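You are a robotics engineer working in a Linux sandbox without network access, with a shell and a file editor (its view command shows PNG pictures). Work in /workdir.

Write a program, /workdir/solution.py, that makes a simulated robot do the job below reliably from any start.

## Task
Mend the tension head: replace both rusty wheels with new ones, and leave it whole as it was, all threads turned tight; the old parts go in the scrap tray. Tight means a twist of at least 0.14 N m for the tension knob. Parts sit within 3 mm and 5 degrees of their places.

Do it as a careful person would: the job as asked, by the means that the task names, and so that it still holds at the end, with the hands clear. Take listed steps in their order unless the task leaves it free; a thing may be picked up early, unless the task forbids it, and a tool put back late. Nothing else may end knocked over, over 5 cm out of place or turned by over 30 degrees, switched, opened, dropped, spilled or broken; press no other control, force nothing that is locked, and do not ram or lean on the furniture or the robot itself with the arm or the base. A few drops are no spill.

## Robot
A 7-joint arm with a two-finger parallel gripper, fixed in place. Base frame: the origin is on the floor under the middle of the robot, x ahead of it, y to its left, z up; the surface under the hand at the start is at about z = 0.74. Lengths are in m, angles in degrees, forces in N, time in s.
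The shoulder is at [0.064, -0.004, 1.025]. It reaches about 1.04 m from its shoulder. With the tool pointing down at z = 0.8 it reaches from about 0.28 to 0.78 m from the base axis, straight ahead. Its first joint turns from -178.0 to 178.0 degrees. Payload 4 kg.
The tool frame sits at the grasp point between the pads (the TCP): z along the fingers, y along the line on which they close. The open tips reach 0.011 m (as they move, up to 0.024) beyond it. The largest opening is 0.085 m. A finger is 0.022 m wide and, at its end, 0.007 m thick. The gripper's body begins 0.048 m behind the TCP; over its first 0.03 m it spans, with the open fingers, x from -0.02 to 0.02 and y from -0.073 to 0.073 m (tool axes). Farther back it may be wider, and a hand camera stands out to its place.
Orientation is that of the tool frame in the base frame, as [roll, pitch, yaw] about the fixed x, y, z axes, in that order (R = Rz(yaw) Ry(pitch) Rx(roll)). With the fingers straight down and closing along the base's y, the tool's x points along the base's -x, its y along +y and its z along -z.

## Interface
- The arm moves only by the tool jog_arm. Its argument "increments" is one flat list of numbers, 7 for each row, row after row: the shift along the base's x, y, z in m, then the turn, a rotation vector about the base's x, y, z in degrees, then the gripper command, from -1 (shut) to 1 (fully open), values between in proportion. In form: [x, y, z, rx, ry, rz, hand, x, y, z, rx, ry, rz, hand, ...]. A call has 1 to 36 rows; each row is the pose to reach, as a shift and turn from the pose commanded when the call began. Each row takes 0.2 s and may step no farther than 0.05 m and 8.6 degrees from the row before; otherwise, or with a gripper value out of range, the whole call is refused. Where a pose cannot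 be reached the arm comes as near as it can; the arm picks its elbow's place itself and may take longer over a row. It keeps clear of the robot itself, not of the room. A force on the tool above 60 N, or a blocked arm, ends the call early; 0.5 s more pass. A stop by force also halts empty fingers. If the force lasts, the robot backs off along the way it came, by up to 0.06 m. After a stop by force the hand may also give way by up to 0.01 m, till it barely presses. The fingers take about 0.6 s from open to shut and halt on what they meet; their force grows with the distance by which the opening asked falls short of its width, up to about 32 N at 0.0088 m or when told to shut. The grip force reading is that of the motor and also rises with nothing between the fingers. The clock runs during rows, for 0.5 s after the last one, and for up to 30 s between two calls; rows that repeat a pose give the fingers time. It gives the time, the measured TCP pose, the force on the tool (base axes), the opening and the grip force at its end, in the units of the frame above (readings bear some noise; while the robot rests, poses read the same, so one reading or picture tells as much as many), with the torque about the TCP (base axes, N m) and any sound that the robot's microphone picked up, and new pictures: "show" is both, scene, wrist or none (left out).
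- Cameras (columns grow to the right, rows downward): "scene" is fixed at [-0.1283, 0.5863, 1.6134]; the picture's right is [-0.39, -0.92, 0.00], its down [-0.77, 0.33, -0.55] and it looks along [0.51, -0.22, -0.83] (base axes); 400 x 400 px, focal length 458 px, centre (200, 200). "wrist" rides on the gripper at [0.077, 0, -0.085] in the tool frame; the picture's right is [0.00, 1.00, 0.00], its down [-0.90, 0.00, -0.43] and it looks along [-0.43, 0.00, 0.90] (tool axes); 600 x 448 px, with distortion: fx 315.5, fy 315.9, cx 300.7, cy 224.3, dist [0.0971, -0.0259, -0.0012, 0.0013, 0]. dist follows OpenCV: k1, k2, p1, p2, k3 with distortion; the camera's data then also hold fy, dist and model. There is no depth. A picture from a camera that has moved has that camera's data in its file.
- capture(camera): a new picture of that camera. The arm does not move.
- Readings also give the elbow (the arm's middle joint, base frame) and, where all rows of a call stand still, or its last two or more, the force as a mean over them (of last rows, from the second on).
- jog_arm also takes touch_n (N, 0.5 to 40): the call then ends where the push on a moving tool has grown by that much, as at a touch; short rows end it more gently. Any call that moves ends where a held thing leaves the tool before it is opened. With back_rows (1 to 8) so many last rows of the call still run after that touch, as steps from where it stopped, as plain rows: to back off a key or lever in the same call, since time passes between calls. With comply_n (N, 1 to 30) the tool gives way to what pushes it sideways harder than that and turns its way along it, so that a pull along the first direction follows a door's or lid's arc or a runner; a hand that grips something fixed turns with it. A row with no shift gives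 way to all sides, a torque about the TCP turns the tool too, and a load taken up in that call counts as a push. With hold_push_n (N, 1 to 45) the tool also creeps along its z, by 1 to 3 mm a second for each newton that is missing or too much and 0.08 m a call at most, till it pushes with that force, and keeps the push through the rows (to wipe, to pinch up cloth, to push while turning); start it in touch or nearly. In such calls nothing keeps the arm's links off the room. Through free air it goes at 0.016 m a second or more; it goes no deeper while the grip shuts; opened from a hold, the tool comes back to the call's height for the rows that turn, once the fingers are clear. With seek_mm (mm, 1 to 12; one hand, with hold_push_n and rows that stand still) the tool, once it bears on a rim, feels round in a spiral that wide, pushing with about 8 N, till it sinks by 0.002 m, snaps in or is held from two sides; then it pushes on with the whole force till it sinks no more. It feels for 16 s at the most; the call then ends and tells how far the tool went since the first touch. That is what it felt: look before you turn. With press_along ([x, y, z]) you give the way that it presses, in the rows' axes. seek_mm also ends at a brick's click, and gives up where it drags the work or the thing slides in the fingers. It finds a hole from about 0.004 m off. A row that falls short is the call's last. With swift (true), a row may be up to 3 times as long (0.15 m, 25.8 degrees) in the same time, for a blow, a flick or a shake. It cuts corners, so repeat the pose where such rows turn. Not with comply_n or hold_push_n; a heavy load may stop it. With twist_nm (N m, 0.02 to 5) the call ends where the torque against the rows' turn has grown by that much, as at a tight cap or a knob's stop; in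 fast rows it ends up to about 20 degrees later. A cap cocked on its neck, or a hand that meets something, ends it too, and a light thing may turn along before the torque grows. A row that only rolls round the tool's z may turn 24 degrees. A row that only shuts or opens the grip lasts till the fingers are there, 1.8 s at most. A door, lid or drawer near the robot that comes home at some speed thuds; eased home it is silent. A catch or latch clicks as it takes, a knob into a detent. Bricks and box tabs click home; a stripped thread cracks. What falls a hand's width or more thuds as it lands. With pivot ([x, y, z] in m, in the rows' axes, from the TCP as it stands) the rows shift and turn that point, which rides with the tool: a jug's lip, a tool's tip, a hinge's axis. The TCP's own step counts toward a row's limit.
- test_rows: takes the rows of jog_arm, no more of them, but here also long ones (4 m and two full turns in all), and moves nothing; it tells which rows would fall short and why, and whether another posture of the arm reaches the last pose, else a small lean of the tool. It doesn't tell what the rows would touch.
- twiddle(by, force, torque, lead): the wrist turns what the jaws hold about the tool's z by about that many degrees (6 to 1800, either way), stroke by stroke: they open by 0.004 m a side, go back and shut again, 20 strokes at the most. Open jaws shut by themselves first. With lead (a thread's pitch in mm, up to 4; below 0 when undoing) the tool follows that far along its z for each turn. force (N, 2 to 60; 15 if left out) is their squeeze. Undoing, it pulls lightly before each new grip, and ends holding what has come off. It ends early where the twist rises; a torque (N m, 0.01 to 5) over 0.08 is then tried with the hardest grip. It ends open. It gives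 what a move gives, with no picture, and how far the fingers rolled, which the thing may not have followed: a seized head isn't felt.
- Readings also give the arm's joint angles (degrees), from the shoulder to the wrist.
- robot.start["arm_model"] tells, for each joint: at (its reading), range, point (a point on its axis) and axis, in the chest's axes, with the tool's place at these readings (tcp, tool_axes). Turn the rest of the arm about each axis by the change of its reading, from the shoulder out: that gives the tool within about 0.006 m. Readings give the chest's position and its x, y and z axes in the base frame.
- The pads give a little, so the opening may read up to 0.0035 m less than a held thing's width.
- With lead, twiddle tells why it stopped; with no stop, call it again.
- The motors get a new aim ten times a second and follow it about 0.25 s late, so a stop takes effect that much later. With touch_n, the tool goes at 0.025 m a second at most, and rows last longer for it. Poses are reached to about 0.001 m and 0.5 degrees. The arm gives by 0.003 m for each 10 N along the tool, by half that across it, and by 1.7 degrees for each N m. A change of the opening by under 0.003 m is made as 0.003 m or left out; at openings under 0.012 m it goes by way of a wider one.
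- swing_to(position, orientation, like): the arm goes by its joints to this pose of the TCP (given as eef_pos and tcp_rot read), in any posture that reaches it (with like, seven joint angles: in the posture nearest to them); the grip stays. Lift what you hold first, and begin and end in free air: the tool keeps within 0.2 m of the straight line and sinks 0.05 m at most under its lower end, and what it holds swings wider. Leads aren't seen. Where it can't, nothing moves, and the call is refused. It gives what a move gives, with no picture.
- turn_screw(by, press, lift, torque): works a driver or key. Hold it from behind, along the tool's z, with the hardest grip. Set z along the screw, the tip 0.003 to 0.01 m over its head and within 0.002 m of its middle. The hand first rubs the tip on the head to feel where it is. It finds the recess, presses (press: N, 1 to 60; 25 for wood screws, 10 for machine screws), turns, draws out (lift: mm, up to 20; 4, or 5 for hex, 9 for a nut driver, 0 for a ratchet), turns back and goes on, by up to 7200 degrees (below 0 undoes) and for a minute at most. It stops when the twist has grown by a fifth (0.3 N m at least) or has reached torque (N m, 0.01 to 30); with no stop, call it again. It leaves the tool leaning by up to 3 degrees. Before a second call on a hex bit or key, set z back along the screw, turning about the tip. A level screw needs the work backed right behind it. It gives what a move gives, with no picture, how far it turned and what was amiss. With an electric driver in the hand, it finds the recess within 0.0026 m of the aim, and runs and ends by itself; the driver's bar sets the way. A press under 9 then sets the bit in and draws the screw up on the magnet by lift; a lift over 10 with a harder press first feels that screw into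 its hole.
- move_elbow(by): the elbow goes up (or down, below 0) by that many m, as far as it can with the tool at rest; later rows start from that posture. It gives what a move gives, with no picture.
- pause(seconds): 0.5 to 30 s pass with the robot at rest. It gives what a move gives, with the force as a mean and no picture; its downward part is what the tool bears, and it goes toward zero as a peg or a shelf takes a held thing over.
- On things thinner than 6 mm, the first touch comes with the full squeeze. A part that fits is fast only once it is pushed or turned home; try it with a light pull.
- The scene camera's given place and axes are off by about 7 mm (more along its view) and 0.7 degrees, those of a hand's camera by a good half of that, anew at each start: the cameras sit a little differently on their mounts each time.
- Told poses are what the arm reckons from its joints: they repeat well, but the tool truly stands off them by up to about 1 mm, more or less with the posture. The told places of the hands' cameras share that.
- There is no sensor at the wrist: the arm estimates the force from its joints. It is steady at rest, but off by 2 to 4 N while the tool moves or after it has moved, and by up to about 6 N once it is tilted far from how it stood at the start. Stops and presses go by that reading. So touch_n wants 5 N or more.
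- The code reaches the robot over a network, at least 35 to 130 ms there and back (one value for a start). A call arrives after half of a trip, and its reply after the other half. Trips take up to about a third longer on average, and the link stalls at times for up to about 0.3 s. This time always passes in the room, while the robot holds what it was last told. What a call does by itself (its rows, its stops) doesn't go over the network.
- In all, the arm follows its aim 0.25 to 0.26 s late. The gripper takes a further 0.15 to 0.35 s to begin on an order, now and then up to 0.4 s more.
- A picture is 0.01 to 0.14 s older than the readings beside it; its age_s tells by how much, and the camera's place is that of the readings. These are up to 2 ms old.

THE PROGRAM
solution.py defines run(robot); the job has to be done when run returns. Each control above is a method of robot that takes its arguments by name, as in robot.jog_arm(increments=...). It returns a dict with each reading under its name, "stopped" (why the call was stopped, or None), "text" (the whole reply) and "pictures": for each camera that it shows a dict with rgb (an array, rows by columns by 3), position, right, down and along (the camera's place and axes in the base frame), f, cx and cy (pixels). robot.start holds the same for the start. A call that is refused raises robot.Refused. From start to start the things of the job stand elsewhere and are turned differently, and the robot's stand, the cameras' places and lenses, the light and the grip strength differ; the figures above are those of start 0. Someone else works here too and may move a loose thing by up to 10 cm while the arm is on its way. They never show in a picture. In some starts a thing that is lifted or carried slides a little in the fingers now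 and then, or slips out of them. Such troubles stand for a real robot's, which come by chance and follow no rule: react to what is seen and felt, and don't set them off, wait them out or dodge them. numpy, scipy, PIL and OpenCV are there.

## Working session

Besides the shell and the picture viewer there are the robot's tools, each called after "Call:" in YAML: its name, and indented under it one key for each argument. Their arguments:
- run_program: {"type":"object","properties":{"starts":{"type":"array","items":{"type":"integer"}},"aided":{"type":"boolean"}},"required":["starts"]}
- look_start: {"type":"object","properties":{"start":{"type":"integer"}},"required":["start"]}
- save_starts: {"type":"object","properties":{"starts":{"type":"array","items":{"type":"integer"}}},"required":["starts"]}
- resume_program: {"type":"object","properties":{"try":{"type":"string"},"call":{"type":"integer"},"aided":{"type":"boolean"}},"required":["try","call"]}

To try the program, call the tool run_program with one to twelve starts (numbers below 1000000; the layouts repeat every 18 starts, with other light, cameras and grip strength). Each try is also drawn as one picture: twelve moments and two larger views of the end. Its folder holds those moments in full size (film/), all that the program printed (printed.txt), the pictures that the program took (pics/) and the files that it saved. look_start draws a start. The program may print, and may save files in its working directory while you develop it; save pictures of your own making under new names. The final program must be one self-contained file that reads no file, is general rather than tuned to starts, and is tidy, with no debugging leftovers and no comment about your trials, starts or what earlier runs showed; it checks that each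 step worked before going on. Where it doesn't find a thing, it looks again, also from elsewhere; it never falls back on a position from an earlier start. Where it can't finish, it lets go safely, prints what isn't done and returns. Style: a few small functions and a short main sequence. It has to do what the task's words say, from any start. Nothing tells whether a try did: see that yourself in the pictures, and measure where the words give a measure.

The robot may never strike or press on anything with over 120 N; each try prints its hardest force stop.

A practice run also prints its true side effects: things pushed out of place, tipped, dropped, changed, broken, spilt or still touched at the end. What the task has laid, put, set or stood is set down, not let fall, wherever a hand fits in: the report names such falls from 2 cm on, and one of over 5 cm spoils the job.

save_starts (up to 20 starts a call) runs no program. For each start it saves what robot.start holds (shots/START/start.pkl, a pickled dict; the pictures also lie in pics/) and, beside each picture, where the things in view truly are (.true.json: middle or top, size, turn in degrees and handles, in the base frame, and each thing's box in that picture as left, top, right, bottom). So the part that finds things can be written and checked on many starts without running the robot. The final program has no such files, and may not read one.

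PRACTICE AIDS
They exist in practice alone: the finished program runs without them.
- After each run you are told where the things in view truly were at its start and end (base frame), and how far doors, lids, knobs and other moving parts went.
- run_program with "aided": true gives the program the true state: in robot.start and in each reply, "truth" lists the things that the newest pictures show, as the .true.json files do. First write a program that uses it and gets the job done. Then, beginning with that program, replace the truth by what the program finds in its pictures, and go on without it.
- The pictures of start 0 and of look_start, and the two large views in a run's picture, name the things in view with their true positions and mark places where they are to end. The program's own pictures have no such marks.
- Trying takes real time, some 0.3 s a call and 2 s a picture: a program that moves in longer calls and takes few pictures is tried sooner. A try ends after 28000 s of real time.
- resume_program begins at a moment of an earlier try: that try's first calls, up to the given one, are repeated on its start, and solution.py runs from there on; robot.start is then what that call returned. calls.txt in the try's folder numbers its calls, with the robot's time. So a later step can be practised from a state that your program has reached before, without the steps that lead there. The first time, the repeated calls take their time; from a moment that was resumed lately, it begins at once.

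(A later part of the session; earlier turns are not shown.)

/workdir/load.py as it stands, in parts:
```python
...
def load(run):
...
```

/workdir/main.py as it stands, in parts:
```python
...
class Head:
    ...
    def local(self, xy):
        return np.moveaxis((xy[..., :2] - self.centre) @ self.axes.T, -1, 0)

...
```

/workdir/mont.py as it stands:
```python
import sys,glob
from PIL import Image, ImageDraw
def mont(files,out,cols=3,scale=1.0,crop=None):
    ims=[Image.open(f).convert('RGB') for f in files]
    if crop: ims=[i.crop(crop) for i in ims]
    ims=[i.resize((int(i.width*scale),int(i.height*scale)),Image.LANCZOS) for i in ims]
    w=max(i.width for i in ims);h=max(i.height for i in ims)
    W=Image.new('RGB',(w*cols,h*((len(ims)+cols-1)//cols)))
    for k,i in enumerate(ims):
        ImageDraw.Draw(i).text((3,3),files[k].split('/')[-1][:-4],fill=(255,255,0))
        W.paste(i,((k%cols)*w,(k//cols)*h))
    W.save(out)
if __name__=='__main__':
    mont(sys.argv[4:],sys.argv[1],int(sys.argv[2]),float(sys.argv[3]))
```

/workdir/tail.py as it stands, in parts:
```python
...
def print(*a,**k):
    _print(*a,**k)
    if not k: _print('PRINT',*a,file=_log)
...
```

```bash
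cd /workdir; cat src/b_hand.py src/c_bench.py
```

```text
# ---------------------------------------------------------------- the hand

def upright(yaw):
    """The tool pointing down, with its camera side toward the heading yaw."""
    return turned("xz", [180, yaw])


def lean_to_reach(tip):
    """The outward lean, as a rotation, without which the fingertips would not get there."""
    out = at(tip - SHOULDER, 0)
    far = np.linalg.norm(out)
    for lean in np.radians(np.arange(0, 35, 0.5)):
        rise = tip[2] + WRIST_TO_TIP * np.cos(lean) - SHOULDER[2]
        if np.hypot(far - WRIST_TO_TIP * np.sin(lean), rise) <= REACH:
            return Rotation.from_rotvec(np.cross(out / far, UP) * lean)
    raise Missed("a place is out of reach")


class Hand:
    """Moves the point between the shut fingertips and keeps track of what is held."""

    def __init__(self, robot):
        self.robot, self.lens = robot, Lens(np.zeros(6), np.ones(3))
        self.jaw, self.load, self.width = FULL_OPEN, None, 0.0
        self.aim, self.aim_rot = np.zeros(3), Rotation.identity()
        self.read(robot.start)

    def read(self, reply, trust=1.0):
        """Take in a reply; trust is how far the commanded pose is now the measured one."""
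        self.reply, self.opening = reply, reply["opening"]
        self.rot = turned("xyz", reply["tcp_rot"])
        self.tip = reply["eef_pos"] + self.rot.apply(TIP * UP)
        self.yaw = heading(self.rot.apply([1, 0, 0]))
        self.aim = self.aim + trust * (self.tip - self.aim)
        self.aim_rot = (self.rot * self.aim_rot.inv()) ** trust * self.aim_rot
        if self.load and self.opening < self.width - 0.004:
            part, self.load = self.load, None
            raise Slipped(f"the {part.name} slipped out")

    def jog(self, poses, **options):
        """Run through poses (tip, rotation); True if the arm was stopped on the way."""
        start, back = self.aim - self.aim_rot.apply(TIP * UP), self.aim_rot.inv()
        rows = [[*(tip - rot.apply(TIP * UP) - start), *(rot * back).as_rotvec(degrees=True),
                 2 * self.jaw / FULL_OPEN - 1] for tip, rot in poses]
        reply = self.robot.jog_arm(increments=np.ravel(rows).tolist(), show="none", **options)
        self.aim, self.aim_rot = poses[-1]
        short = np.linalg.norm(reply["eef_pos"] - start - rows[-1][:3]) > 0.003
        self.read(reply, 1.0 if reply["stopped"] or short else 0.3)
        return bool(reply["stopped"])

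    def turn_to(self, yaw, tip):
        """The turn to that heading that keeps the last joint within its range."""
        turn = wrap(yaw - heading(self.aim_rot.apply([1, 0, 0])))
        swing = wrap(heading(tip - SHOULDER) - heading(self.tip - SHOULDER))
        joint = self.reply["joint angles"][6] - swing + turn
        return turn - 360 * np.sign(joint) if abs(joint) > 180 else turn

    def go(self, tip, yaw=None, rot=None, step=0.04, touch=None):
        """Move in a straight line; True if a touch ended the move."""
        if rot is None:
            rot = lean_to_reach(tip) * upright(self.yaw if yaw is None else yaw)
        turn = self.turn_to(heading(rot.apply([1, 0, 0])), tip)
        start, start_rot = self.aim, self.aim_rot
        tilt = rot * (turned("z", turn) * start_rot).inv()
        angle = abs(turn) + np.degrees(tilt.magnitude())
        step = min(step, 0.02) if self.load else step
        count = max(1, int(np.ceil(max(np.linalg.norm(tip - start) / step, angle / 8))))
        poses = [(start + t * (tip - start), tilt ** t * turned("z", t * turn) * start_rot)
                 for t in np.arange(1, count + 1) / count]
        per_call = 36 if angle < 170 else 20
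        for first in range(0, count, per_call):
            if self.jog(poses[first:first + per_call], **({"touch_n": touch} if touch else {})):
                if touch:
                    return True
                raise Trouble(f"the arm was stopped: {self.reply['stopped']}")
        return False

    def creep(self, tip, yaw=None):
        """Move where something may be in the way, and go back if it is."""
        start, start_rot = self.aim, self.aim_rot
        if self.go(tip, yaw, step=0.01, touch=12):
            self.go(start, rot=start_rot, step=0.01)
            raise Missed("something is in the hand's way")

    def rise(self, z):
        if self.aim[2] < z - 0.002:
            self.go(at(self.aim, z), step=0.02)

    def lift(self, z):
        """Raise what was just gripped, unless it holds fast."""
        if self.go(at(self.aim, z), rot=self.aim_rot, step=0.005, touch=25):
            self.let_go()
            raise Missed("what was gripped holds fast")

    def lower(self, target, rot):
        """Feel the way down to target; the height by which it stays short."""
        for _ in range(3):
            before = self.tip[2]
            if not self.go(target, rot=rot, step=0.0025, touch=6):
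                break
            if self.tip[2] - target[2] < 0.006 or before - self.tip[2] < 0.001:
                break
        return self.tip[2] - target[2]

    def seek(self):
        """Feel round for the post with the bore of the held part, and push it down."""
        self.jog([(self.aim, self.aim_rot)] * 3, hold_push_n=8, seek_mm=5)
        self.read(self.reply)

    def set_jaw(self, width):
        self.jaw, self.load = width, None
        self.jog([(self.aim, self.aim_rot)])

    def open_for(self, width):
        self.width = width
        self.set_jaw(width + 0.014)

    def let_go(self):
        self.set_jaw(self.width + 0.012)

    def grip(self, part):
        """Shut the fingers on something of the width that they were opened for."""
        self.set_jaw(0.0)
        if not -0.002 < self.opening - self.width < 0.0035:
            self.let_go()
            raise Missed(f"the fingers did not close on the {part.name}")
        self.load = part

    def twiddle(self, by, **options):
        """Turn the gripped knob; why it stopped, or None. A knob that has come off stays held."""
        self.load = None
        self.read(self.robot.twiddle(by=by, lead=LEAD_MM * np.sign(by), **options))
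        stopped = self.reply["stopped"]
        if abs(self.opening - self.width) < 0.003:
            self.load = KNOB
        else:
            self.let_go()
        return stopped

    def look(self):
        pic = self.robot.capture(camera="wrist")["pictures"]["wrist"]
        return View(pic, self.lens, 0.0 if self.load else self.opening)

    def look_from(self, xy, yaw):
        """A wide view from high over xy, or from as near to it as the arm gets."""
        if self.jaw < FULL_OPEN:
            self.set_jaw(FULL_OPEN)
        self.go(at(SHOULDER[:2] + (xy - SHOULDER[:2]) * min(1, 0.66 / apart(xy, SHOULDER)), SURVEY), yaw)
        return self.look()

    def holds_true(self):
        """Whether the held part shows upright and in the middle of the fingers."""
        face = self.tip - self.rot.apply(UP) * (self.load.height - BITE)
        return bool(find_faces(View(self.look().pic, self.lens), self.load, face, face[2], 0.0035, least=0.3))


# ---------------------------------------------------------------- the head

class Head:
    """The tension head's frame: u along the posts, n away from the robot."""

    def __init__(self, row):
        self.centre = row.mean(0)
        u = (row[-1] - row[0]) / apart(row[-1], row[0])
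        self.axes = np.array([u, [-u[1], u[0]]])
        self.axes *= np.sign(self.axes[1] @ self.centre)
        self.facing = heading(self.axes[1])
        self.yaw = self.facing + 90
        self.posts = np.array([self.world(u, 0) for u in POSTS])

    def world(self, u, n):
        return self.centre + np.array([u, n]) @ self.axes

    def local(self, xy):
        return np.moveaxis((xy[..., :2] - self.centre) @ self.axes.T, -1, 0)

    def gap(self, xy):
        """The distance from the line of posts."""
        u, n = self.local(xy)
        return np.hypot(np.maximum(abs(u) - POSTS[-1], 0), n)

    def covers(self, xy):
        return np.all(abs(self.local(xy)) < PLATE_HALF)

    def clearance(self, points):
        """The distance of each point from the stacks on the posts and from the plate."""
        (u, n), z = self.local(points), points[:, 2]
        stacks = np.maximum(apart(points[:, None], self.posts).min(1) - OLD_WHEEL.radius, z - KNOB_TOP)
        plate = np.max([abs(u) - PLATE_HALF[0], abs(n) - PLATE_HALF[1], z - PLATE + 0.005], 0)
        return np.minimum(stacks, plate)


def guess_heads(hand):
    """Rough sightings of the head: from the start, then with the hand swung round the base."""
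    pictures, home = hand.robot.start["pictures"], hand.tip - SHOULDER
    views = [View(pictures["scene"]), View(pictures["wrist"], gap=hand.opening)]
    for swing in (0, 30, -30, 60, -60, 90, -90, 120):
        yield from (Head(row) for row in (find_row(view, 0.55) for view in views) if row is not None)
        out = turned("z", swing).apply(home)[:2] / np.linalg.norm(home[:2])
        views = [hand.look_from(SHOULDER[:2] + 0.55 * out, heading(out)),
                 View(hand.robot.capture(camera="scene")["pictures"]["scene"])]


def sight_head(hand):
    """The head as it shows from above, and that view."""
    for guess in guess_heads(hand):
        view = hand.look_from(guess.world(0, -0.05), guess.facing)
        row = find_row(view, 0.6)
        if row is not None:
            return Head(row), view
    raise Trouble("the tension head was not found")


def white_balance(view, head):
    """The gains that give the table in front of the head its usual colour."""
    xy = grid(head.centre, 0.25, 0.004)
    (u, n), (img, seen) = head.local(xy), view.sample(xy, TABLE)
    return WOOD / np.median(img[seen & (abs(u) < 0.14) & (abs(n + 0.125) < 0.04)], 0)


def fit_head(views, head):
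    """Fit the row of knobs and the camera's seat on the hand to several views together."""
    sightings = [(view.pic, u, np.array(project(view.pic, view.mount, at(place, KNOB_TOP))))
                 for view in views for u, post in zip(POSTS, head.posts)
                 for place in find_faces(view, KNOB, post, KNOB_TOP, 0.02, least=0.5)[:1]]
    if len(sightings) < 8:
        raise Trouble("the knobs were not made out")

    def knob(x, u):
        return x[6:8] + u * np.array([np.cos(x[8]), np.sin(x[8])])

    def misfit(x):
        errors = [project(pic, x[:6], at(knob(x, u), KNOB_TOP)) - px for pic, u, px in sightings]
        return np.concatenate([*errors, x[:3] / 0.008, x[3:6] / 0.016])

    guess = [0] * 6 + [*head.centre, np.radians(heading(head.axes[0]))]
    x = least_squares(misfit, guess, loss="soft_l1", x_scale=0.001).x
    return Head(np.array([knob(x, u) for u in POSTS])), x[:6]


def measure_head(hand):
    """The head, and those of its posts that bear a rusty wheel."""
    head, above = sight_head(hand)
    hand.lens = hand.lens._replace(gains=white_balance(above, head))
    views = [View(above.pic, hand.lens, above.gap)]
    for turn, height in ((0, 0.08), (-90, 0.08), (90, 0.08), (90, 0.03)):
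        hand.go(at(head.centre, KNOB_TOP + height), head.facing + turn)
        views.append(hand.look())
    head, mount = fit_head(views, head)
    hand.lens = hand.lens._replace(mount=mount)
    views = [View(view.pic, hand.lens, view.gap) for view in views]
    top = OLD_WHEEL.seat + OLD_WHEEL.height
    rust = [max(view.share(is_rusty, post, top, 0.015, 0.017) for view in views) for post in head.posts]
    return head, [head.posts[i] for i in sorted(np.argsort(rust)[-2:]) if rust[i] > 0.2]


def travel(hand, head, xy, yaw, z=LOW):
    """Bring the fingertips over xy: by the lane, high near the head, and gently behind it."""
    (u0, n0), (u1, n1) = head.local(hand.aim), head.local(xy)
    route = [hand.aim[:2], xy[:2]]
    if abs(u1 - u0) > 0.1 or abs(wrap(yaw - hand.yaw)) > 20 and n0 > LANE and hand.aim[2] < CLEAR - 0.005:
        route[1:1] = [head.world(u0, min(n0, LANE)), head.world(u1, min(n1, LANE))]
    for leg, (a, b) in enumerate(zip(route, route[1:])):
        level = max(z, CLEAR if head.gap(np.linspace(a, b, 20)).min() < 0.085 else LOW)
        if abs(hand.aim[2] - level) > 0.003:
            (hand.creep if head.local(a)[1] > 0.03 else hand.go)(at(a, level))
        turning = leg == 1 or len(route) == 2
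        if turning or apart(a, b) > 0.001:
            (hand.creep if head.local(b)[1] > 0.03 else hand.go)(at(b, level), yaw if turning else None)


def survey(hand, head, near):
    """Views of the bench from high up, those nearest to a place first."""
    lookouts = [head.world(u, n) for u in (-0.3, 0.0, 0.3) for n in (-0.03, -0.13, 0.08)]
    first = head.world(head.local(near)[0], -0.03)
    for xy in [first] + sorted(lookouts, key=lambda xy: apart(xy, near)):
        if hand.aim[2] < SURVEY - 0.02:
            hand.rise(CLEAR)
            u, n = head.local(hand.aim)
            hand.go(at(head.world(u, min(n, 0)), CLEAR + 0.05))
        yield hand.look_from(xy, head.facing)


# ---------------------------------------------------------------- loose parts

def support(view, head, part, xy):
    """The level on which a loose part at xy would rest, or None if there is no such place."""
    (u, n), ring = head.local(xy), (xy, TRAY_FLOOR, part.radius + 0.008, part.radius + 0.014)
    if head.covers(xy):
        level = PLATE
    elif view.share(is_bluish, *ring) + view.share(is_red, *ring) > 0.45:
        level = TRAY_FLOOR
    elif view.share(is_wood, *ring) > 0.3 and n < 0.16 and np.hypot(abs(u) - LUG, n) > 0.012:
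        level = TABLE
    else:
        return None
    sight = np.linspace(at(xy, level + part.height), view.eye, 60)
    return level if head.clearance(sight).min() > -0.003 else None


def spot_parts(view, head, part, near, within, least):
    """The poses of loose parts of that kind round a place, the nearest first."""
    poses = []
    for level in (TABLE + 0.002, PLATE):
        top = level + part.height
        for xy in find_faces(view, part, near, top, within) + find_blobs(view, part, near, top - 0.004, within):
            foot = support(view, head, part, xy)
            if foot and abs(foot - level) < 0.01 and all(apart(xy, pose.place) > 0.018 for pose in poses):
                pose = fit_pose(view, part, at(xy, foot))
                if pose.fit > least and support(view, head, part, pose.place[:2]):
                    poses.append(refine(view, part, pose))
    return sorted(poses, key=lambda pose: apart(pose.place, near))


def room_for_hand(head, place, yaw):
    """How far a hand with that heading keeps off the head and the board behind it."""
    outline = [[x, side * y, h] for side in (-1, 1) for x, y, h in (
        (0.011, 0.03, 0), (-0.011, 0.03, 0), (0, 0.06, 0.05), (0, 0.073, 0.07),
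        (0.06, 0.045, 0.09), (0.1, 0.045, 0.09), (0.08, 0, 0.09))]
    points = place + turned("z", yaw).apply(outline)
    u, n = head.local(points)
    board = np.maximum(abs(u) - 0.3, 0.05 + (points[:, 2] - TABLE) / 2 - n)
    return min(board.min(), head.clearance(points).min())


def best_yaw(head, pose, tried):
    """The heading of the hand that suits the pose and the place, and has not been tried."""
    azimuth, lean = heading(pose.place - SHOULDER), lean_to_reach(pose.place).magnitude()

    def merit(yaw):
        slant = lean * abs(np.sin(np.radians(yaw - azimuth)))
        failed = sum(abs(wrap(2 * (yaw - other))) < 60 for other in tried)
        return (min(room_for_hand(head, pose.place, yaw), 0.02) - 0.1 * slant - 0.03 * failed
                - 0.015 * by_ends(pose, yaw) - 1e-5 * abs(wrap(yaw - head.yaw)))

    every = {0: 15, 180: 15, 90: 90}.get(pose.tilt, 180)
    yaws = (head.yaw if every == 15 else pose.turn) + np.arange(0, 360, every)
    return max((yaw for yaw in yaws if abs(wrap(yaw - azimuth)) < 165), key=merit)


def by_ends(pose, yaw):
    """Whether a hand with that heading closes along the axis of a lying part."""
    return pose.tilt == 90 and abs(wrap(2 * (yaw - pose.turn))) > 90


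def hover_over(hand, head, part, near, tried, ignored):
    """The pose of the part as it shows from just above near, or None."""
    pose = Pose(0, near, 0, 0)
    for _ in range(3):
        near = pose.place
        hand.open_for(2 * part.radius)
        travel(hand, head, near, best_yaw(head, pose, tried), near[2] + 0.06)
        poses = [pose for pose in spot_parts(hand.look(), head, part, near, 0.1, 0.44) if not ignored(pose)]
        if not poses:
            return None
        pose = poses[0]
        if apart(pose.place, near) < 0.015 and abs(wrap(best_yaw(head, pose, tried) - hand.yaw)) < 25:
            break
    return pose


def close_on(hand, part, pose, yaw):
    """Go down round a part and grip it."""
    hand.open_for(part.height if by_ends(pose, yaw) else 2 * part.radius)
    rot = lean_to_reach(pose.place) * upright(yaw)
    slant = 0.025 * abs(rot.apply([0, 1, 0])[2]) + 0.011 * abs(rot.apply([1, 0, 0])[2])
    middle = middle_height(part, pose.tilt)
    target = pose.place + UP * (slant + (middle - 0.006 if pose.tilt % 180 else BITE))
    touched = hand.go(pose.place + UP * (2 * middle + slant + 0.008), rot=rot, step=0.005, touch=8)
    if touched or hand.lower(target, rot) > 0.003:
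        raise Missed(f"the fingers did not get down round the {part.name}")
    hand.grip(part)


def leads(hand, head, part, near, ignored):
    """Places to look for a part: where it is expected, then wherever it seems to be from high up."""
    if near is not None:
        yield near
    near = head.world(0.28, 0) if near is None else near
    for view in survey(hand, head, near):
        poses = [pose for pose in spot_parts(view, head, part, hand.tip, 0.35, 0.38) if not ignored(pose)]
        yield from [pose.place for pose in sorted(poses, key=lambda pose: -pose.fit)[:3]]


def grasp_loose(hand, head, part, near, ignored):
    """Find a loose part and lift it as it lies; its pose and the hand's heading."""
    for lead in leads(hand, head, part, near, ignored):
        tried = []
        for _ in range(4):
            try:
                pose = hover_over(hand, head, part, lead, tried, ignored)
                if pose is None:
                    break
                lead = pose.place
                tried.append(best_yaw(head, pose, tried))
                travel(hand, head, lead, tried[-1], lead[2] + 0.06)
                close_on(hand, part, pose, tried[-1])
                hand.lift(lead[2] + 0.04)
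                return pose, tried[-1]
            except Missed as why:
                print(f"{why}; looking again")
                hand.rise(lead[2] + 0.06)
    raise Trouble(f"the {part.name} was not found, or could not be picked up")


def set_down(hand, place, rot):
    """Lower the held part till it rests, let go and lift the hand off; where it was left."""
    hand.go(place + UP * 0.032, rot=rot)
    hand.lower(place - UP * 0.004, rot)
    place = at(hand.tip, place[2])
    hand.let_go()
    hand.go(place + UP * 0.055, rot=rot, step=0.015)
    hand.go(hand.aim)
    return place


def park(hand, head, tip_over=False):
    """Put the held part on a bare spot in front of the head, if asked tipped by a quarter turn."""
    here = np.clip(head.local(hand.aim)[0], -0.15, 0.15)
    room, row = (0.06, PARKING + 0.005) if tip_over else (0.038, PARKING)
    for shift in (0, 0.06, -0.06, 0.12, -0.12, 0.18, -0.18, 0.24, -0.24):
        travel(hand, head, head.world(here + shift, LANE), head.yaw, CLEAR)
        spot = free_place(hand.look(), is_wood, [TABLE], room, head.world(here + shift, PARKING - 0.01),
                          lambda xy: abs(head.local(xy)[1] - row) < 0.02)
        if spot is not None:
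            spot = spot - 0.025 * tip_over * head.axes[0]
            hand.go(at(spot, LOW + 0.01))
            return set_down(hand, at(spot, TABLE), upright(head.yaw) * turned("y", 62 * tip_over))
    raise Trouble("there is no bare spot on the table")


def pick_up(hand, head, part, near, ignored=lambda pose: False):
    """Take a loose part upright; one that has fallen over, or stands too far off, is moved first."""
    for _ in range(8):
        pose, yaw = grasp_loose(hand, head, part, near, ignored)
        if not pose.tilt and lean_to_reach(pose.place).magnitude() < np.radians(4):
            return
        print(f"setting the {part.name} right")
        near = park(hand, head, tip_over=bool(pose.tilt) and not by_ends(pose, yaw))
    raise Trouble(f"the {part.name} could not be stood up")
```

```bash
cd /workdir; cat src/d_job.py
```

```text
# ---------------------------------------------------------------- the posts

def grip_on_post(hand, head, part, post):
    """Close the fingers on the uppermost part of the post; False if it is not there."""
    foot = KNOB_TOP - KNOB.height if part is KNOB else part.seat
    for _ in range(2):
        hand.open_for(2 * part.radius)
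        travel(hand, head, post, head.yaw)
        try:
            close_on(hand, part, Pose(1, at(post, foot), 0, 0), head.yaw)
            return True
        except Missed:
            hand.rise(CLEAR)
    return False


def unscrew(hand, post):
    """Turn the gripped knob off its thread; it ends in the fingers."""
    for _ in range(8):
        hand.twiddle(-720, force=60)
        if hand.load:
            return
        hand.go(at(post, min(hand.tip[2], THREAD_START + BITE)), step=0.005)
        hand.grip(KNOB)
    hand.let_go()
    raise Trouble("the knob does not come off")


def take_off(hand, head, part, post, put_away, near=None, ignored=lambda pose: False):
    """Take a part from its post, or from where it has fallen, to put_away; its place there."""
    for _ in range(6):
        try:
            if (near is None or apart(near, post) < 0.03) and grip_on_post(hand, head, part, post):
                if part is KNOB:
                    unscrew(hand, post)
                hand.lift(CLEAR)
            else:
                pick_up(hand, head, part, at(post, PLATE) if near is None else near, ignored)
            return put_away()
        except (Slipped, Missed) as why:
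            print(f"{why}; trying again")
            near = at(hand.tip, TABLE)
            hand.let_go()
    raise Trouble(f"the {part.name} could not be taken off")


def slide_on(hand, head, post):
    """Lower the held part over the post to its seat; True if it got there."""
    part, rot = hand.load, upright(head.yaw)
    slack = 0.0035 if part is KNOB else 0.007
    hand.go(at(post, POST_TIP + 0.01), rot=rot, step=0.005)
    for _ in range(3):
        hand.lower(at(hand.aim if hand.tip[2] < POST_TIP - 0.003 else post, part.seat - 0.003), rot)
        if hand.tip[2] - BITE - part.seat < slack:
            return True
        hand.seek()
    return False


def put_on(hand, head, part, post, near):
    """Fetch a loose part and seat it on the post; it stays in the fingers."""
    for attempt in range(8):
        try:
            pick_up(hand, head, part, near)
            travel(hand, head, post, head.yaw)
            if (attempt > 1 or hand.holds_true()) and slide_on(hand, head, post):
                return
            print(f"taking a new hold of the {part.name}")
            hand.lift(CLEAR)
            near = park(hand, head)
        except (Slipped, Missed) as why:
            print(f"{why}; trying again")
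            near = at(hand.tip, TABLE)
            hand.let_go()
            if apart(near, post) < 0.03 and grip_on_post(hand, head, part, post):
                return
    raise Trouble(f"the {part.name} could not be put on")


def screw_down(hand, post):
    """Turn the gripped knob till it has twice in a row borne the twist; False if it never does."""
    stops = 0
    for _ in range(8):
        stopped = hand.twiddle(90 if stops else 720, force=20, torque=TWIST)
        stops = stops + 1 if stopped else 0
        if stops == 2:
            return True
        hand.go(at(post, max(hand.tip[2], KNOB_TOP - KNOB.height + BITE)), step=0.005)
        hand.grip(KNOB)
    hand.let_go()
    return False


def knob_is_down(hand, head, post):
    """Feel the height of the knob's top with shut fingers."""
    travel(hand, head, post, head.yaw)
    hand.set_jaw(0.0)
    hand.lower(at(post, KNOB_TOP - 0.004), upright(head.yaw))
    height = hand.tip[2]
    hand.rise(CLEAR)
    return abs(height - KNOB_TOP) < 0.0025


def fasten(hand, head, post, near):
    """Put the knob on and turn it tight; a knob that does not go home is taken off and set anew."""
    for _ in range(3):
        put_on(hand, head, KNOB, post, near)
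        try:
            if screw_down(hand, post) and knob_is_down(hand, head, post):
                return
        except (Slipped, Missed) as why:
            print(why)
        print("the knob is not down and tight; setting it anew")
        near = take_off(hand, head, KNOB, post, lambda: park(hand, head))
    raise Trouble("the knob could not be turned tight")


def scrap_place(hand, head):
    """A free place in the scrap tray, and the places of the wheels that lie there already."""
    for view in survey(hand, head, head.world(-0.28, 0)):
        for room in (0.036, 0.029):
            spot = free_place(view, is_scrap_floor, [TRAY_FLOOR, TRAY_RIM], room, hand.tip[:2] - 0.07 * head.axes[1])
            if spot is not None:
                wheels = spot_parts(view, head, OLD_WHEEL, spot, 0.12, 0.35)
                return at(spot, TRAY_FLOOR), [pose.place for pose in wheels if pose.place[2] == TRAY_FLOOR]
    raise Trouble("no free place in the scrap tray was found")


def scrap_wheel(hand, head, post):
    """Take the rusty wheel off the post and lay it in the scrap tray."""
    def lay_in_tray():
        travel(hand, head, spot, head.yaw)
        return set_down(hand, spot, lean_to_reach(spot) * upright(head.yaw))

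    near = None
    for _ in range(3):
        spot, scrapped = scrap_place(hand, head)
        near = take_off(hand, head, OLD_WHEEL, post, lay_in_tray, near,
                        lambda pose: any(apart(pose.place, place) < 0.012 for place in scrapped))
        if hand.look().share(is_red, near, TRAY_FLOOR, 0.022, 0.028) > 0.35:
            return
    raise Trouble("the rusty wheel is not in the scrap tray")


# ---------------------------------------------------------------- the job

def centre_of_post(hand, head, post):
    """The post's place as its knob shows from right above."""
    hand.open_for(2 * KNOB.radius)
    travel(hand, head, post, head.yaw, CLEAR + 0.01)
    return (find_faces(hand.look(), KNOB, post, KNOB_TOP, 0.004, least=0.3) + [post])[0]


def mend(hand, head, post):
    """Strip one post, swap its wheel and build it up again."""
    post = centre_of_post(hand, head, post)
    parked = {part: take_off(hand, head, part, post, lambda: park(hand, head)) for part in (KNOB, BARREL, DISC)}
    scrap_wheel(hand, head, post)
    for part in (NEW_WHEEL, DISC, BARREL):
        put_on(hand, head, part, post, parked.get(part))
        hand.let_go()
    fasten(hand, head, post, parked[KNOB])


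def withdraw(hand, head):
    """Put down what is still held, and take the hand clear."""
    try:
        if hand.load:
            hand.lift(CLEAR)
            park(hand, head)
    except Trouble as why:
        print(why)
    hand.let_go()
    hand.rise(CLEAR + 0.05)


def run(robot):
    hand, head, mended = Hand(robot), None, 0
    try:
        head, rusty = measure_head(hand)
        for post in rusty:
            mend(hand, head, post)
            mended += 1
    except (Trouble, robot.Refused) as why:
        print(f"stopped: {why}")
    withdraw(hand, head)
    print("both wheels are replaced" if mended == 2 else f"not done: {2 - mended} of the 2 wheels not replaced")
```

```bash
cd /workdir; ls runs | tail -8; cat show.sh; for r in 018_start0 018_start5; do echo == $r; cat runs/$r/printed.txt | tail -14; done; cat load.py; cat t8.py; cat t9.py
```

```text
017_start8
017_start9
018_start0
018_start1
018_start2
018_start3
018_start4
018_start5
#!/bin/bash
# show.sh run from to
sed -n "$2,$3p" runs/$1/trace.txt | sed -e 's/jog_arm//' -e 's/ j=[^ ]*//' -e 's/the commanded pose now.*//' -e 's/ Mz=[^ ]*//' | cut -c1-${4:-230}
== 018_start0
DROP pressure disc call 154
the pressure disc slipped out; trying again
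the fingers did not get down round the pressure disc; looking again
the fingers did not get down round the pressure disc; looking again
the fingers did not get down round the pressure disc; looking again
the fingers did not get down round the pressure disc; looking again
the fingers did not get down round the pressure disc; looking again
the fingers did not get down round the pressure disc; looking again
the fingers did not get down round the pressure disc; looking again
the fingers did not get down round the pressure disc; looking again
the fingers did not get down round the pressure disc; looking again
the fingers did not get down round the pressure disc; looking again
stopped: the pressure disc was not found, or could not be picked up
not done: 2 of the 2 wheels not replaced
== 018_start5
DROP new wheel call 133
the new wheel slipped out; trying again
DROP pressure disc call 156
the pressure disc slipped out; trying again
taking a new hold of the pressure disc
DROP pressure disc call 200
the pressure disc slipped out; trying again
stopped: the pressure disc was not found, or could not be picked up
not done: 2 of the 2 wheels not replaced
import pickle, numpy as np, cv2, os
import main as M
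def load(run):
    d=f'runs/{run}/'
    P=pickle.load(open(d+'pics.pkl','rb'))
    out=[]
    for n,cam,last,truth in P:
        pic=dict(cam); pic['rgb']=cv2.imread(d+f'c{n:04d}.png')[...,::-1].copy()
        out.append((n,pic,last,truth or []))
    v=M.View(out[0][1],gap=out[0][2]['opening'])
    head=M.Head(M.find_row(v,0.6)); lens=M.Lens(np.zeros(6),M.white_balance(v,head))
    views=[M.View(o[1],lens,o[2]['opening']) for o in out[:5]]
    head,mount=M.fit_head(views,head)
    return out,lens._replace(mount=mount),head
import os; os.environ['OMP_NUM_THREADS']='1'
from main import *
from load import load
import glob,pickle,sys,time
from multiprocessing import Pool
cv2.setNumThreads(1)
PARTS=(KNOB,BARREL,DISC,OLD_WHEEL,NEW_WHEEL)
def job(run):
    out,lens,head=load(run); R=[]; T=[]
    for n,pic,last,truth in out[5:]:
        if last['opening']<0.03 or 0.035<last['opening']<0.0385: continue
        v=View(pic,lens,last['opening']); tip=np.array(last['eef_pos'])
        high=v.step>0.0007
        if not high and head.gap(tip)<0.02 and n%4: continue
        for k,p in enumerate(PARTS):
            t=time.time()
            ps=spot_parts(v,head,p,tip,0.35 if high else 0.1,0.3); T.append((high,time.time()-t))
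            for pose in ps:
                img,_=v.sample(grid(pose.place,0.03,0.0006),pose.place[2]+middle_height(p,pose.tilt))
                R.append((run,n,k,high,float(pose.fit),pose.place,pose.tilt,pose.turn,np.clip(img,0,255).astype(np.uint8)[::-1,:,::-1],head.local(pose.place)))
    return R,T
if __name__=='__main__':
    runs=sys.argv[1:]
    with Pool(min(len(runs),os.cpu_count())) as P: res=P.map(job,runs)
    R=sum([r for r,t in res],[]); T=np.array(sum([t for r,t in res],[]))
    pickle.dump(R,open('det.pkl','wb')); print(len(R),'time low',T[T[:,0]==0,1].mean(),'high',T[T[:,0]==1,1].mean(),T[:,1].max())
import pickle,sys,cv2,numpy as np
R=pickle.load(open('det.pkl','rb'))
sel=sorted([r for r in R if eval(sys.argv[1],dict(k=r[2],high=r[3],fit=r[4],tilt=r[6],run=r[0],n=r[1]))],key=lambda r:r[4])
print(len(sel))
if len(sel)>126: sel=[sel[int(i)] for i in np.linspace(0,len(sel)-1,126)]
T=[]
for r in sel:
    im=r[8].copy()
    if r[6]%180: d=np.array([np.cos(np.radians(r[7])),-np.sin(np.radians(r[7]))]); cv2.line(im,tuple(int(x) for x in 50+d*32),tuple(int(x) for x in 50+d*48),(0,255,0),1)
    cv2.circle(im,(50,50),1,(255,0,255),-1)
    cv2.putText(im,f"{'KBDON'[r[2]]} {r[4]:.2f} t{r[6]}",(1,10),0,0.38,(0,255,255),1); cv2.putText(im,f"{r[0][2:].replace('_start','s')}#{r[1]}",(1,98),0,0.35,(0,255,255),1); T.append(im)
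while len(T)%14: T.append(np.zeros_like(T[0]))
cv2.imwrite('m.png',np.vstack([np.hstack(T[i:i+14]) for i in range(0,len(T),14)]))
```

```bash
cd /workdir; n=$(grep -n "DROP pressure disc call 154" runs/018_start0/trace.txt | cut -d: -f1); ./show.sh 018_start0 $n $((n+75)) 200 | grep -v "^   #.*{}" | head -80; echo; n=$(grep -n "DROP pressure disc call 200" runs/018_start5/trace.txt | cut -d: -f1); sed -n "$n,\$p" runs/018_start5/trace.txt | grep -E "^[<>]|capture" | cut -c1-220 | head -50
```

```text
PRINT DROP pressure disc call 154
   #155  t=465.8 p=[0.2883, 0.3925, 0.8841] r=[-180.0, -0.1, 134.8] F=[-1.2, -0.9, 0.4] w=0.0
PRINT the pressure disc slipped out; trying again
   #156  t=467.0 p=[0.2883, 0.3925, 0.8841] r=[-180.0, -0.1, 134.8] F=[-1.1, -0.9, 0.5] w=0.0387
> pick_up pressure disc [0.2883, 0.3925, 0.74]
> grasp_loose pressure disc [0.2883, 0.3925, 0.74]
> hover_over pressure disc [0.2883, 0.3925, 0.74] ()
   #157  t=468.2 p=[0.2883, 0.3925, 0.8841] r=[-180.0, -0.1, 134.8] F=[-1.1, -0.9, 0.5] w=0.042
   #158  t=469.2 p=[0.2883, 0.3917, 0.8233] r=[-179.9, -0.1, 134.8] F=[-0.4, -1.3, 0.2] w=0.042
   #159  t=471.4 p=[0.2889, 0.3922, 0.8241] r=[179.9, 0.0, -165.3] F=[0.4, -0.3, -0.3] w=0.042
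   #160 capture pressure disc[0.364, 0.358, 0.753]y10.0t90
> spot_parts pressure disc [0.2883, 0.3925, 0.74] 0.1 0.44
< spot_parts ()
< hover_over None
   #161  t=473.8 p=[0.289, 0.3922, 0.8842] r=[179.9, 0.0, -165.4] F=[-0.7, -0.5, 0.0] w=0.042
   #162  t=474.7 p=[0.2883, 0.3922, 0.9351] r=[179.9, 0.0, -165.5] F=[-0.3, -0.6, 0.6] w=0.042
   #163  t=475.9 p=[0.2885, 0.3922, 0.9338] r=[179.9, 0.0, -165.4] F=[-0.4, -0.5, 0.7] w=0.0852
   #164  t=480.2 p=[0.3301, 0.4345, 1.0839] r=[-179.6, 0.0, 44.5] F=[-0.6, -0.4, -0.5] w=0.0852
   #165 capture
> spot_parts pressure disc [0.33, 0.4346, 1.0599] 0.35 0.38
< spot_parts (<0.38 [0.2332, 0.6312, 0.744] t90 h48>)
> hover_over pressure disc [0.2332, 0.6312, 0.744] ()
   #166  t=485.5 p=[0.331, 0.434, 1.084] r=[-179.6, 0.0, 44.7] F=[-0.8, -0.3, -0.6] w=0.0411
   #167  t=487.1 p=[0.3306, 0.4347, 0.8828] r=[179.9, 0.3, 44.7] F=[-0.6, -0.4, 0.8] w=0.0411
   #168  t=488.0 p=[0.2738, 0.3779, 0.8848] r=[179.9, -0.1, 44.7] F=[0.2, -0.6, 0.8] w=0.0411
   #169  t=489.0 p=[0.2732, 0.3784, 0.8275] r=[179.9, 0.2, 44.7] F=[-1.3, -1.4, -0.5] w=0.0411
   #170  t=493.8 p=[0.1267, 0.5272, 0.8278] r=[-179.8, 0.1, -150.2] F=[-1.0, -1.0, 0.0] w=0.0411
   #171 {'touch_n': 12} t=500.3 p=[0.233, 0.6312, 0.8283] r=[-179.8, 0.0, -150.3] F=[-1.5, -0.4, 0.3] w=0.0411
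   #172 capture
> spot_parts pressure disc [0.2332, 0.6312, 0.744] 0.1 0.44
< spot_parts ()
< hover_over None
   #173  t=502.4 p=[0.233, 0.6314, 0.8842] r=[-179.9, 0.1, -150.3] F=[-1.0, -0.4, 0.4] w=0.0411
   #174  t=503.3 p=[0.2053, 0.6038, 0.934] r=[-179.9, 0.2, -150.3] F=[-1.4, -1.3, -0.9] w=0.0411
   #175  t=504.9 p=[0.2053, 0.6038, 0.9339] r=[-179.9, 0.1, -150.3] F=[-1.3, -1.6, -0.4] w=0.0852
   #176  t=509.6 p=[0.3113, 0.3119, 1.0849] r=[179.9, -0.1, 44.7] F=[0.0, 0.0, 0.4] w=0.0852
   #177 capture
> spot_parts pressure disc [0.3114, 0.3119, 1.0609] 0.35 0.38
< spot_parts (<0.58 [0.3641, 0.3584, 0.74] t90 h102>)
> hover_over pressure disc [0.3641, 0.3584, 0.74] ()
   #178  t=514.0 p=[0.3112, 0.3123, 1.0846] r=[179.9, -0.1, 44.7] F=[-0.4, -0.1, 0.6] w=0.0408
   #179  t=515.8 p=[0.3103, 0.3124, 0.8832] r=[179.9, -0.1, 44.7] F=[-0.5, -0.3, 0.9] w=0.0408
   #180  t=520.5 p=[0.3653, 0.3585, 0.8839] r=[179.7, -0.1, -150.5] F=[-1.8, -0.8, 0.8] w=0.0408
   #181 capture
> spot_parts pressure disc [0.3641, 0.3584, 0.74] 0.1 0.44
< spot_parts (<0.71 [0.363, 0.3583, 0.74] t90 h102>)
   #182  t=524.0 p=[0.3649, 0.3584, 0.8837] r=[179.7, -0.1, -150.6] F=[-1.7, -0.8, 0.9] w=0.0408
   #183  t=527.3 p=[0.3632, 0.3585, 0.8837] r=[-179.6, -0.1, 102.0] F=[-0.4, -1.1, 1.0] w=0.0408
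   #184 capture
> spot_parts pressure disc [0.363, 0.3583, 0.74] 0.1 0.44
< spot_parts (<0.51 [0.3637, 0.3589, 0.74] t90 h96>)
< hover_over <0.51 [0.3637, 0.3589, 0.74] t90 h96>
   #185  t=530.6 p=[0.3637, 0.3596, 0.884] r=[-179.9, 0.2, 95.9] F=[0.4, -0.8, 0.0] w=0.0408
> close_on pressure disc <0.51 [0.3637, 0.3589, 0.74] t90 h96> 96
   #186  t=531.4 p=[0.3638, 0.3595, 0.8837] r=[-179.9, 0.2, 96.0] F=[0.4, -0.9, 0.0] w=0.0408
   #187 {'touch_n': 8} t=535.2 p=[0.3622, 0.3594, 0.8148] r=[179.5, -0.1, 96.2] F=[-2.2, -0.9, 1.4] w=0.0405 stopped in row 16: the force on the tool changed by as much as was asked; 
< close_on RAISED Missed('the fingers did not get down round the pressure disc')
PRINT the fingers did not get down round the pressure disc; looking again
   #188  t=536.1 p=[0.3639, 0.3589, 0.8237] r=[-179.5, -0.1, 96.3] F=[-0.8, -0.9, -1.1] w=0.0408
> hover_over pressure disc [0.3637, 0.3589, 0.74] (96)
   #189  t=536.9 p=[0.3638, 0.3589, 0.8235] r=[-179.5, -0.1, 96.3] F=[-0.6, -1.0, -0.7] w=0.0408
   #190  t=537.8 p=[0.3634, 0.3587, 0.8837] r=[-179.6, -0.1, 96.3] F=[-1.0, 0.1, -0.2] w=0.0408
   #191  t=538.8 p=[0.3284, 0.3233, 0.8845] r=[179.9, 0.0, 96.3] F=[-1.5, -0.5, 1.2] w=0.0408
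   #192  t=539.9 p=[0.3272, 0.3241, 0.8237] r=[-180.0, 0.1, 96.3] F=[-0.9, -0.9, 0.6] w=0.0408
   #193  t=543.4 p=[0.3281, 0.3239, 0.8234] r=[180.0, 0.2, -150.4] F=[-0.8, -1.5, 0.4] w=0.0408
   #194  t=544.4 p=[0.3284, 0.3234, 0.8848] r=[-179.8, 0.1, -150.5] F=[-0.1, -1.3, 0.8] w=0.0408
   #195  t=545.3 p=[0.3638, 0.3595, 0.8839] r=[-179.7, -0.3, -150.5] F=[-1.5, -1.1, 0.6] w=0.0408
   #196 capture
> spot_parts pressure disc [0.3637, 0.3589, 0.74] 0.1 0.44
< spot_parts (<0.73 [0.3633, 0.3587, 0.74] t90 h102>)
< hover_over <0.73 [0.3633, 0.3587, 0.74] t90 h102>
   #197  t=548.6 p=[0.3639, 0.3588, 0.8835] r=[-179.9, 0.2, -168.2] F=[-0.2, -2.2, 0.0] w=0.0408
> close_on pressure disc <0.73 [0.3633, 0.3587, 0.74] t90 h102> 192
   #198  t=549.8 p=[0.3639, 0.3589, 0.8836] r=[-179.9, 0.2, -168.2] F=[-0.3, -2.4, -0.2] w=0.0237
   #199 {'touch_n': 8} t=553.7 p=[0.364, 0.3584, 0.7999] r=[-179.9, 0.3, -168.2] F=[-0.6, -1.5, 4.6] w=0.0237
   #200 {'touch_n': 6} t=554.9 p=[0.3636, 0.3592, 0.8] r=[180.0, 0.2, -168.1] F=[-0.9, 0.2, 3.2] w=0.024 stopped in row 3: the force on the tool changed by as much as was asked; 

< park RAISED Slipped('the pressure disc slipped out')
> pick_up pressure disc [0.4015, 0.3901, 0.74]
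> grasp_loose pressure disc [0.4015, 0.3901, 0.74]
> hover_over pressure disc [0.4015, 0.3901, 0.74] ()
   #206 capture pressure disc[0.398, 0.375, 0.753]y-55.0t90
> spot_parts pressure disc [0.4015, 0.3901, 0.74] 0.1 0.44
< spot_parts (<0.60 [0.3975, 0.3744, 0.74] t90 h36>)
   #209 capture
> spot_parts pressure disc [0.3975, 0.3744, 0.74] 0.1 0.44
< spot_parts ()
< hover_over None
   #214 capture
> spot_parts pressure disc [0.4582, 0.4468, 1.0599] 0.35 0.38
< spot_parts (<0.39 [0.3995, 0.3757, 0.74] t90 h36>,<0.39 [0.5699, 0.3327, 0.774] t90 h48>)
> hover_over pressure disc [0.5699, 0.3327, 0.774] ()
   #222 capture
> spot_parts pressure disc [0.5699, 0.3327, 0.774] 0.1 0.44
< spot_parts ()
< hover_over None
> hover_over pressure disc [0.3995, 0.3757, 0.74] ()
   #227 capture
> spot_parts pressure disc [0.3995, 0.3757, 0.74] 0.1 0.44
< spot_parts (<0.69 [0.3977, 0.3743, 0.74] t90 h36>)
   #230 capture
> spot_parts pressure disc [0.3977, 0.3743, 0.74] 0.1 0.44
< spot_parts ()
< hover_over None
   #235 capture
> spot_parts pressure disc [0.4171, 0.3456, 1.0603] 0.35 0.38
< spot_parts (<0.53 [0.3992, 0.3749, 0.74] t90 h36>)
> hover_over pressure disc [0.3992, 0.3749, 0.74] ()
   #239 capture
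> spot_parts pressure disc [0.3992, 0.3749, 0.74] 0.1 0.44
< spot_parts (<0.67 [0.3975, 0.374, 0.74] t90 h36>)
   #242 capture
> spot_parts pressure disc [0.3975, 0.374, 0.74] 0.1 0.44
< spot_parts ()
< hover_over None
   #247 capture
> spot_parts pressure disc [0.4877, 0.416, 1.0601] 0.35 0.38
< spot_parts (<0.39 [0.399, 0.3758, 0.74] t90 h36>,<0.38 [0.5703, 0.3318, 0.774] t90 h48>)
> hover_over pressure disc [0.399, 0.3758, 0.74] ()
   #251 capture
> spot_parts pressure disc [0.399, 0.3758, 0.74] 0.1 0.44
< spot_parts (<0.74 [0.3981, 0.3743, 0.74] t90 h36>)
   #255 capture
> spot_parts pressure disc [0.3981, 0.3743, 0.74] 0.1 0.44
< spot_parts ()
< hover_over None
> hover_over pressure disc [0.5703, 0.3318, 0.774] ()
```

```bash
cd /workdir; python3 - <<'E'
from load import *
from main import *
for r,p in (('018_start0',[0.364,0.358]),('018_start5',[0.398,0.375])):
    out,lens,head=load(r); print(head.centre,head.facing,head.local(np.array(p)))
E
python3 mont.py m.png 2 1 runs/018_start0/c0181.png runs/018_start0/c0184.png runs/018_start5/c0206.png runs/018_start5/c0209.png
```

```text
[0.40312361 0.40381235] 44.679945704890294 [ 0.00506507 -0.06003144]
[0.50911567 0.43772875] 45.001217194275696 [-0.03421733 -0.12292584]
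```

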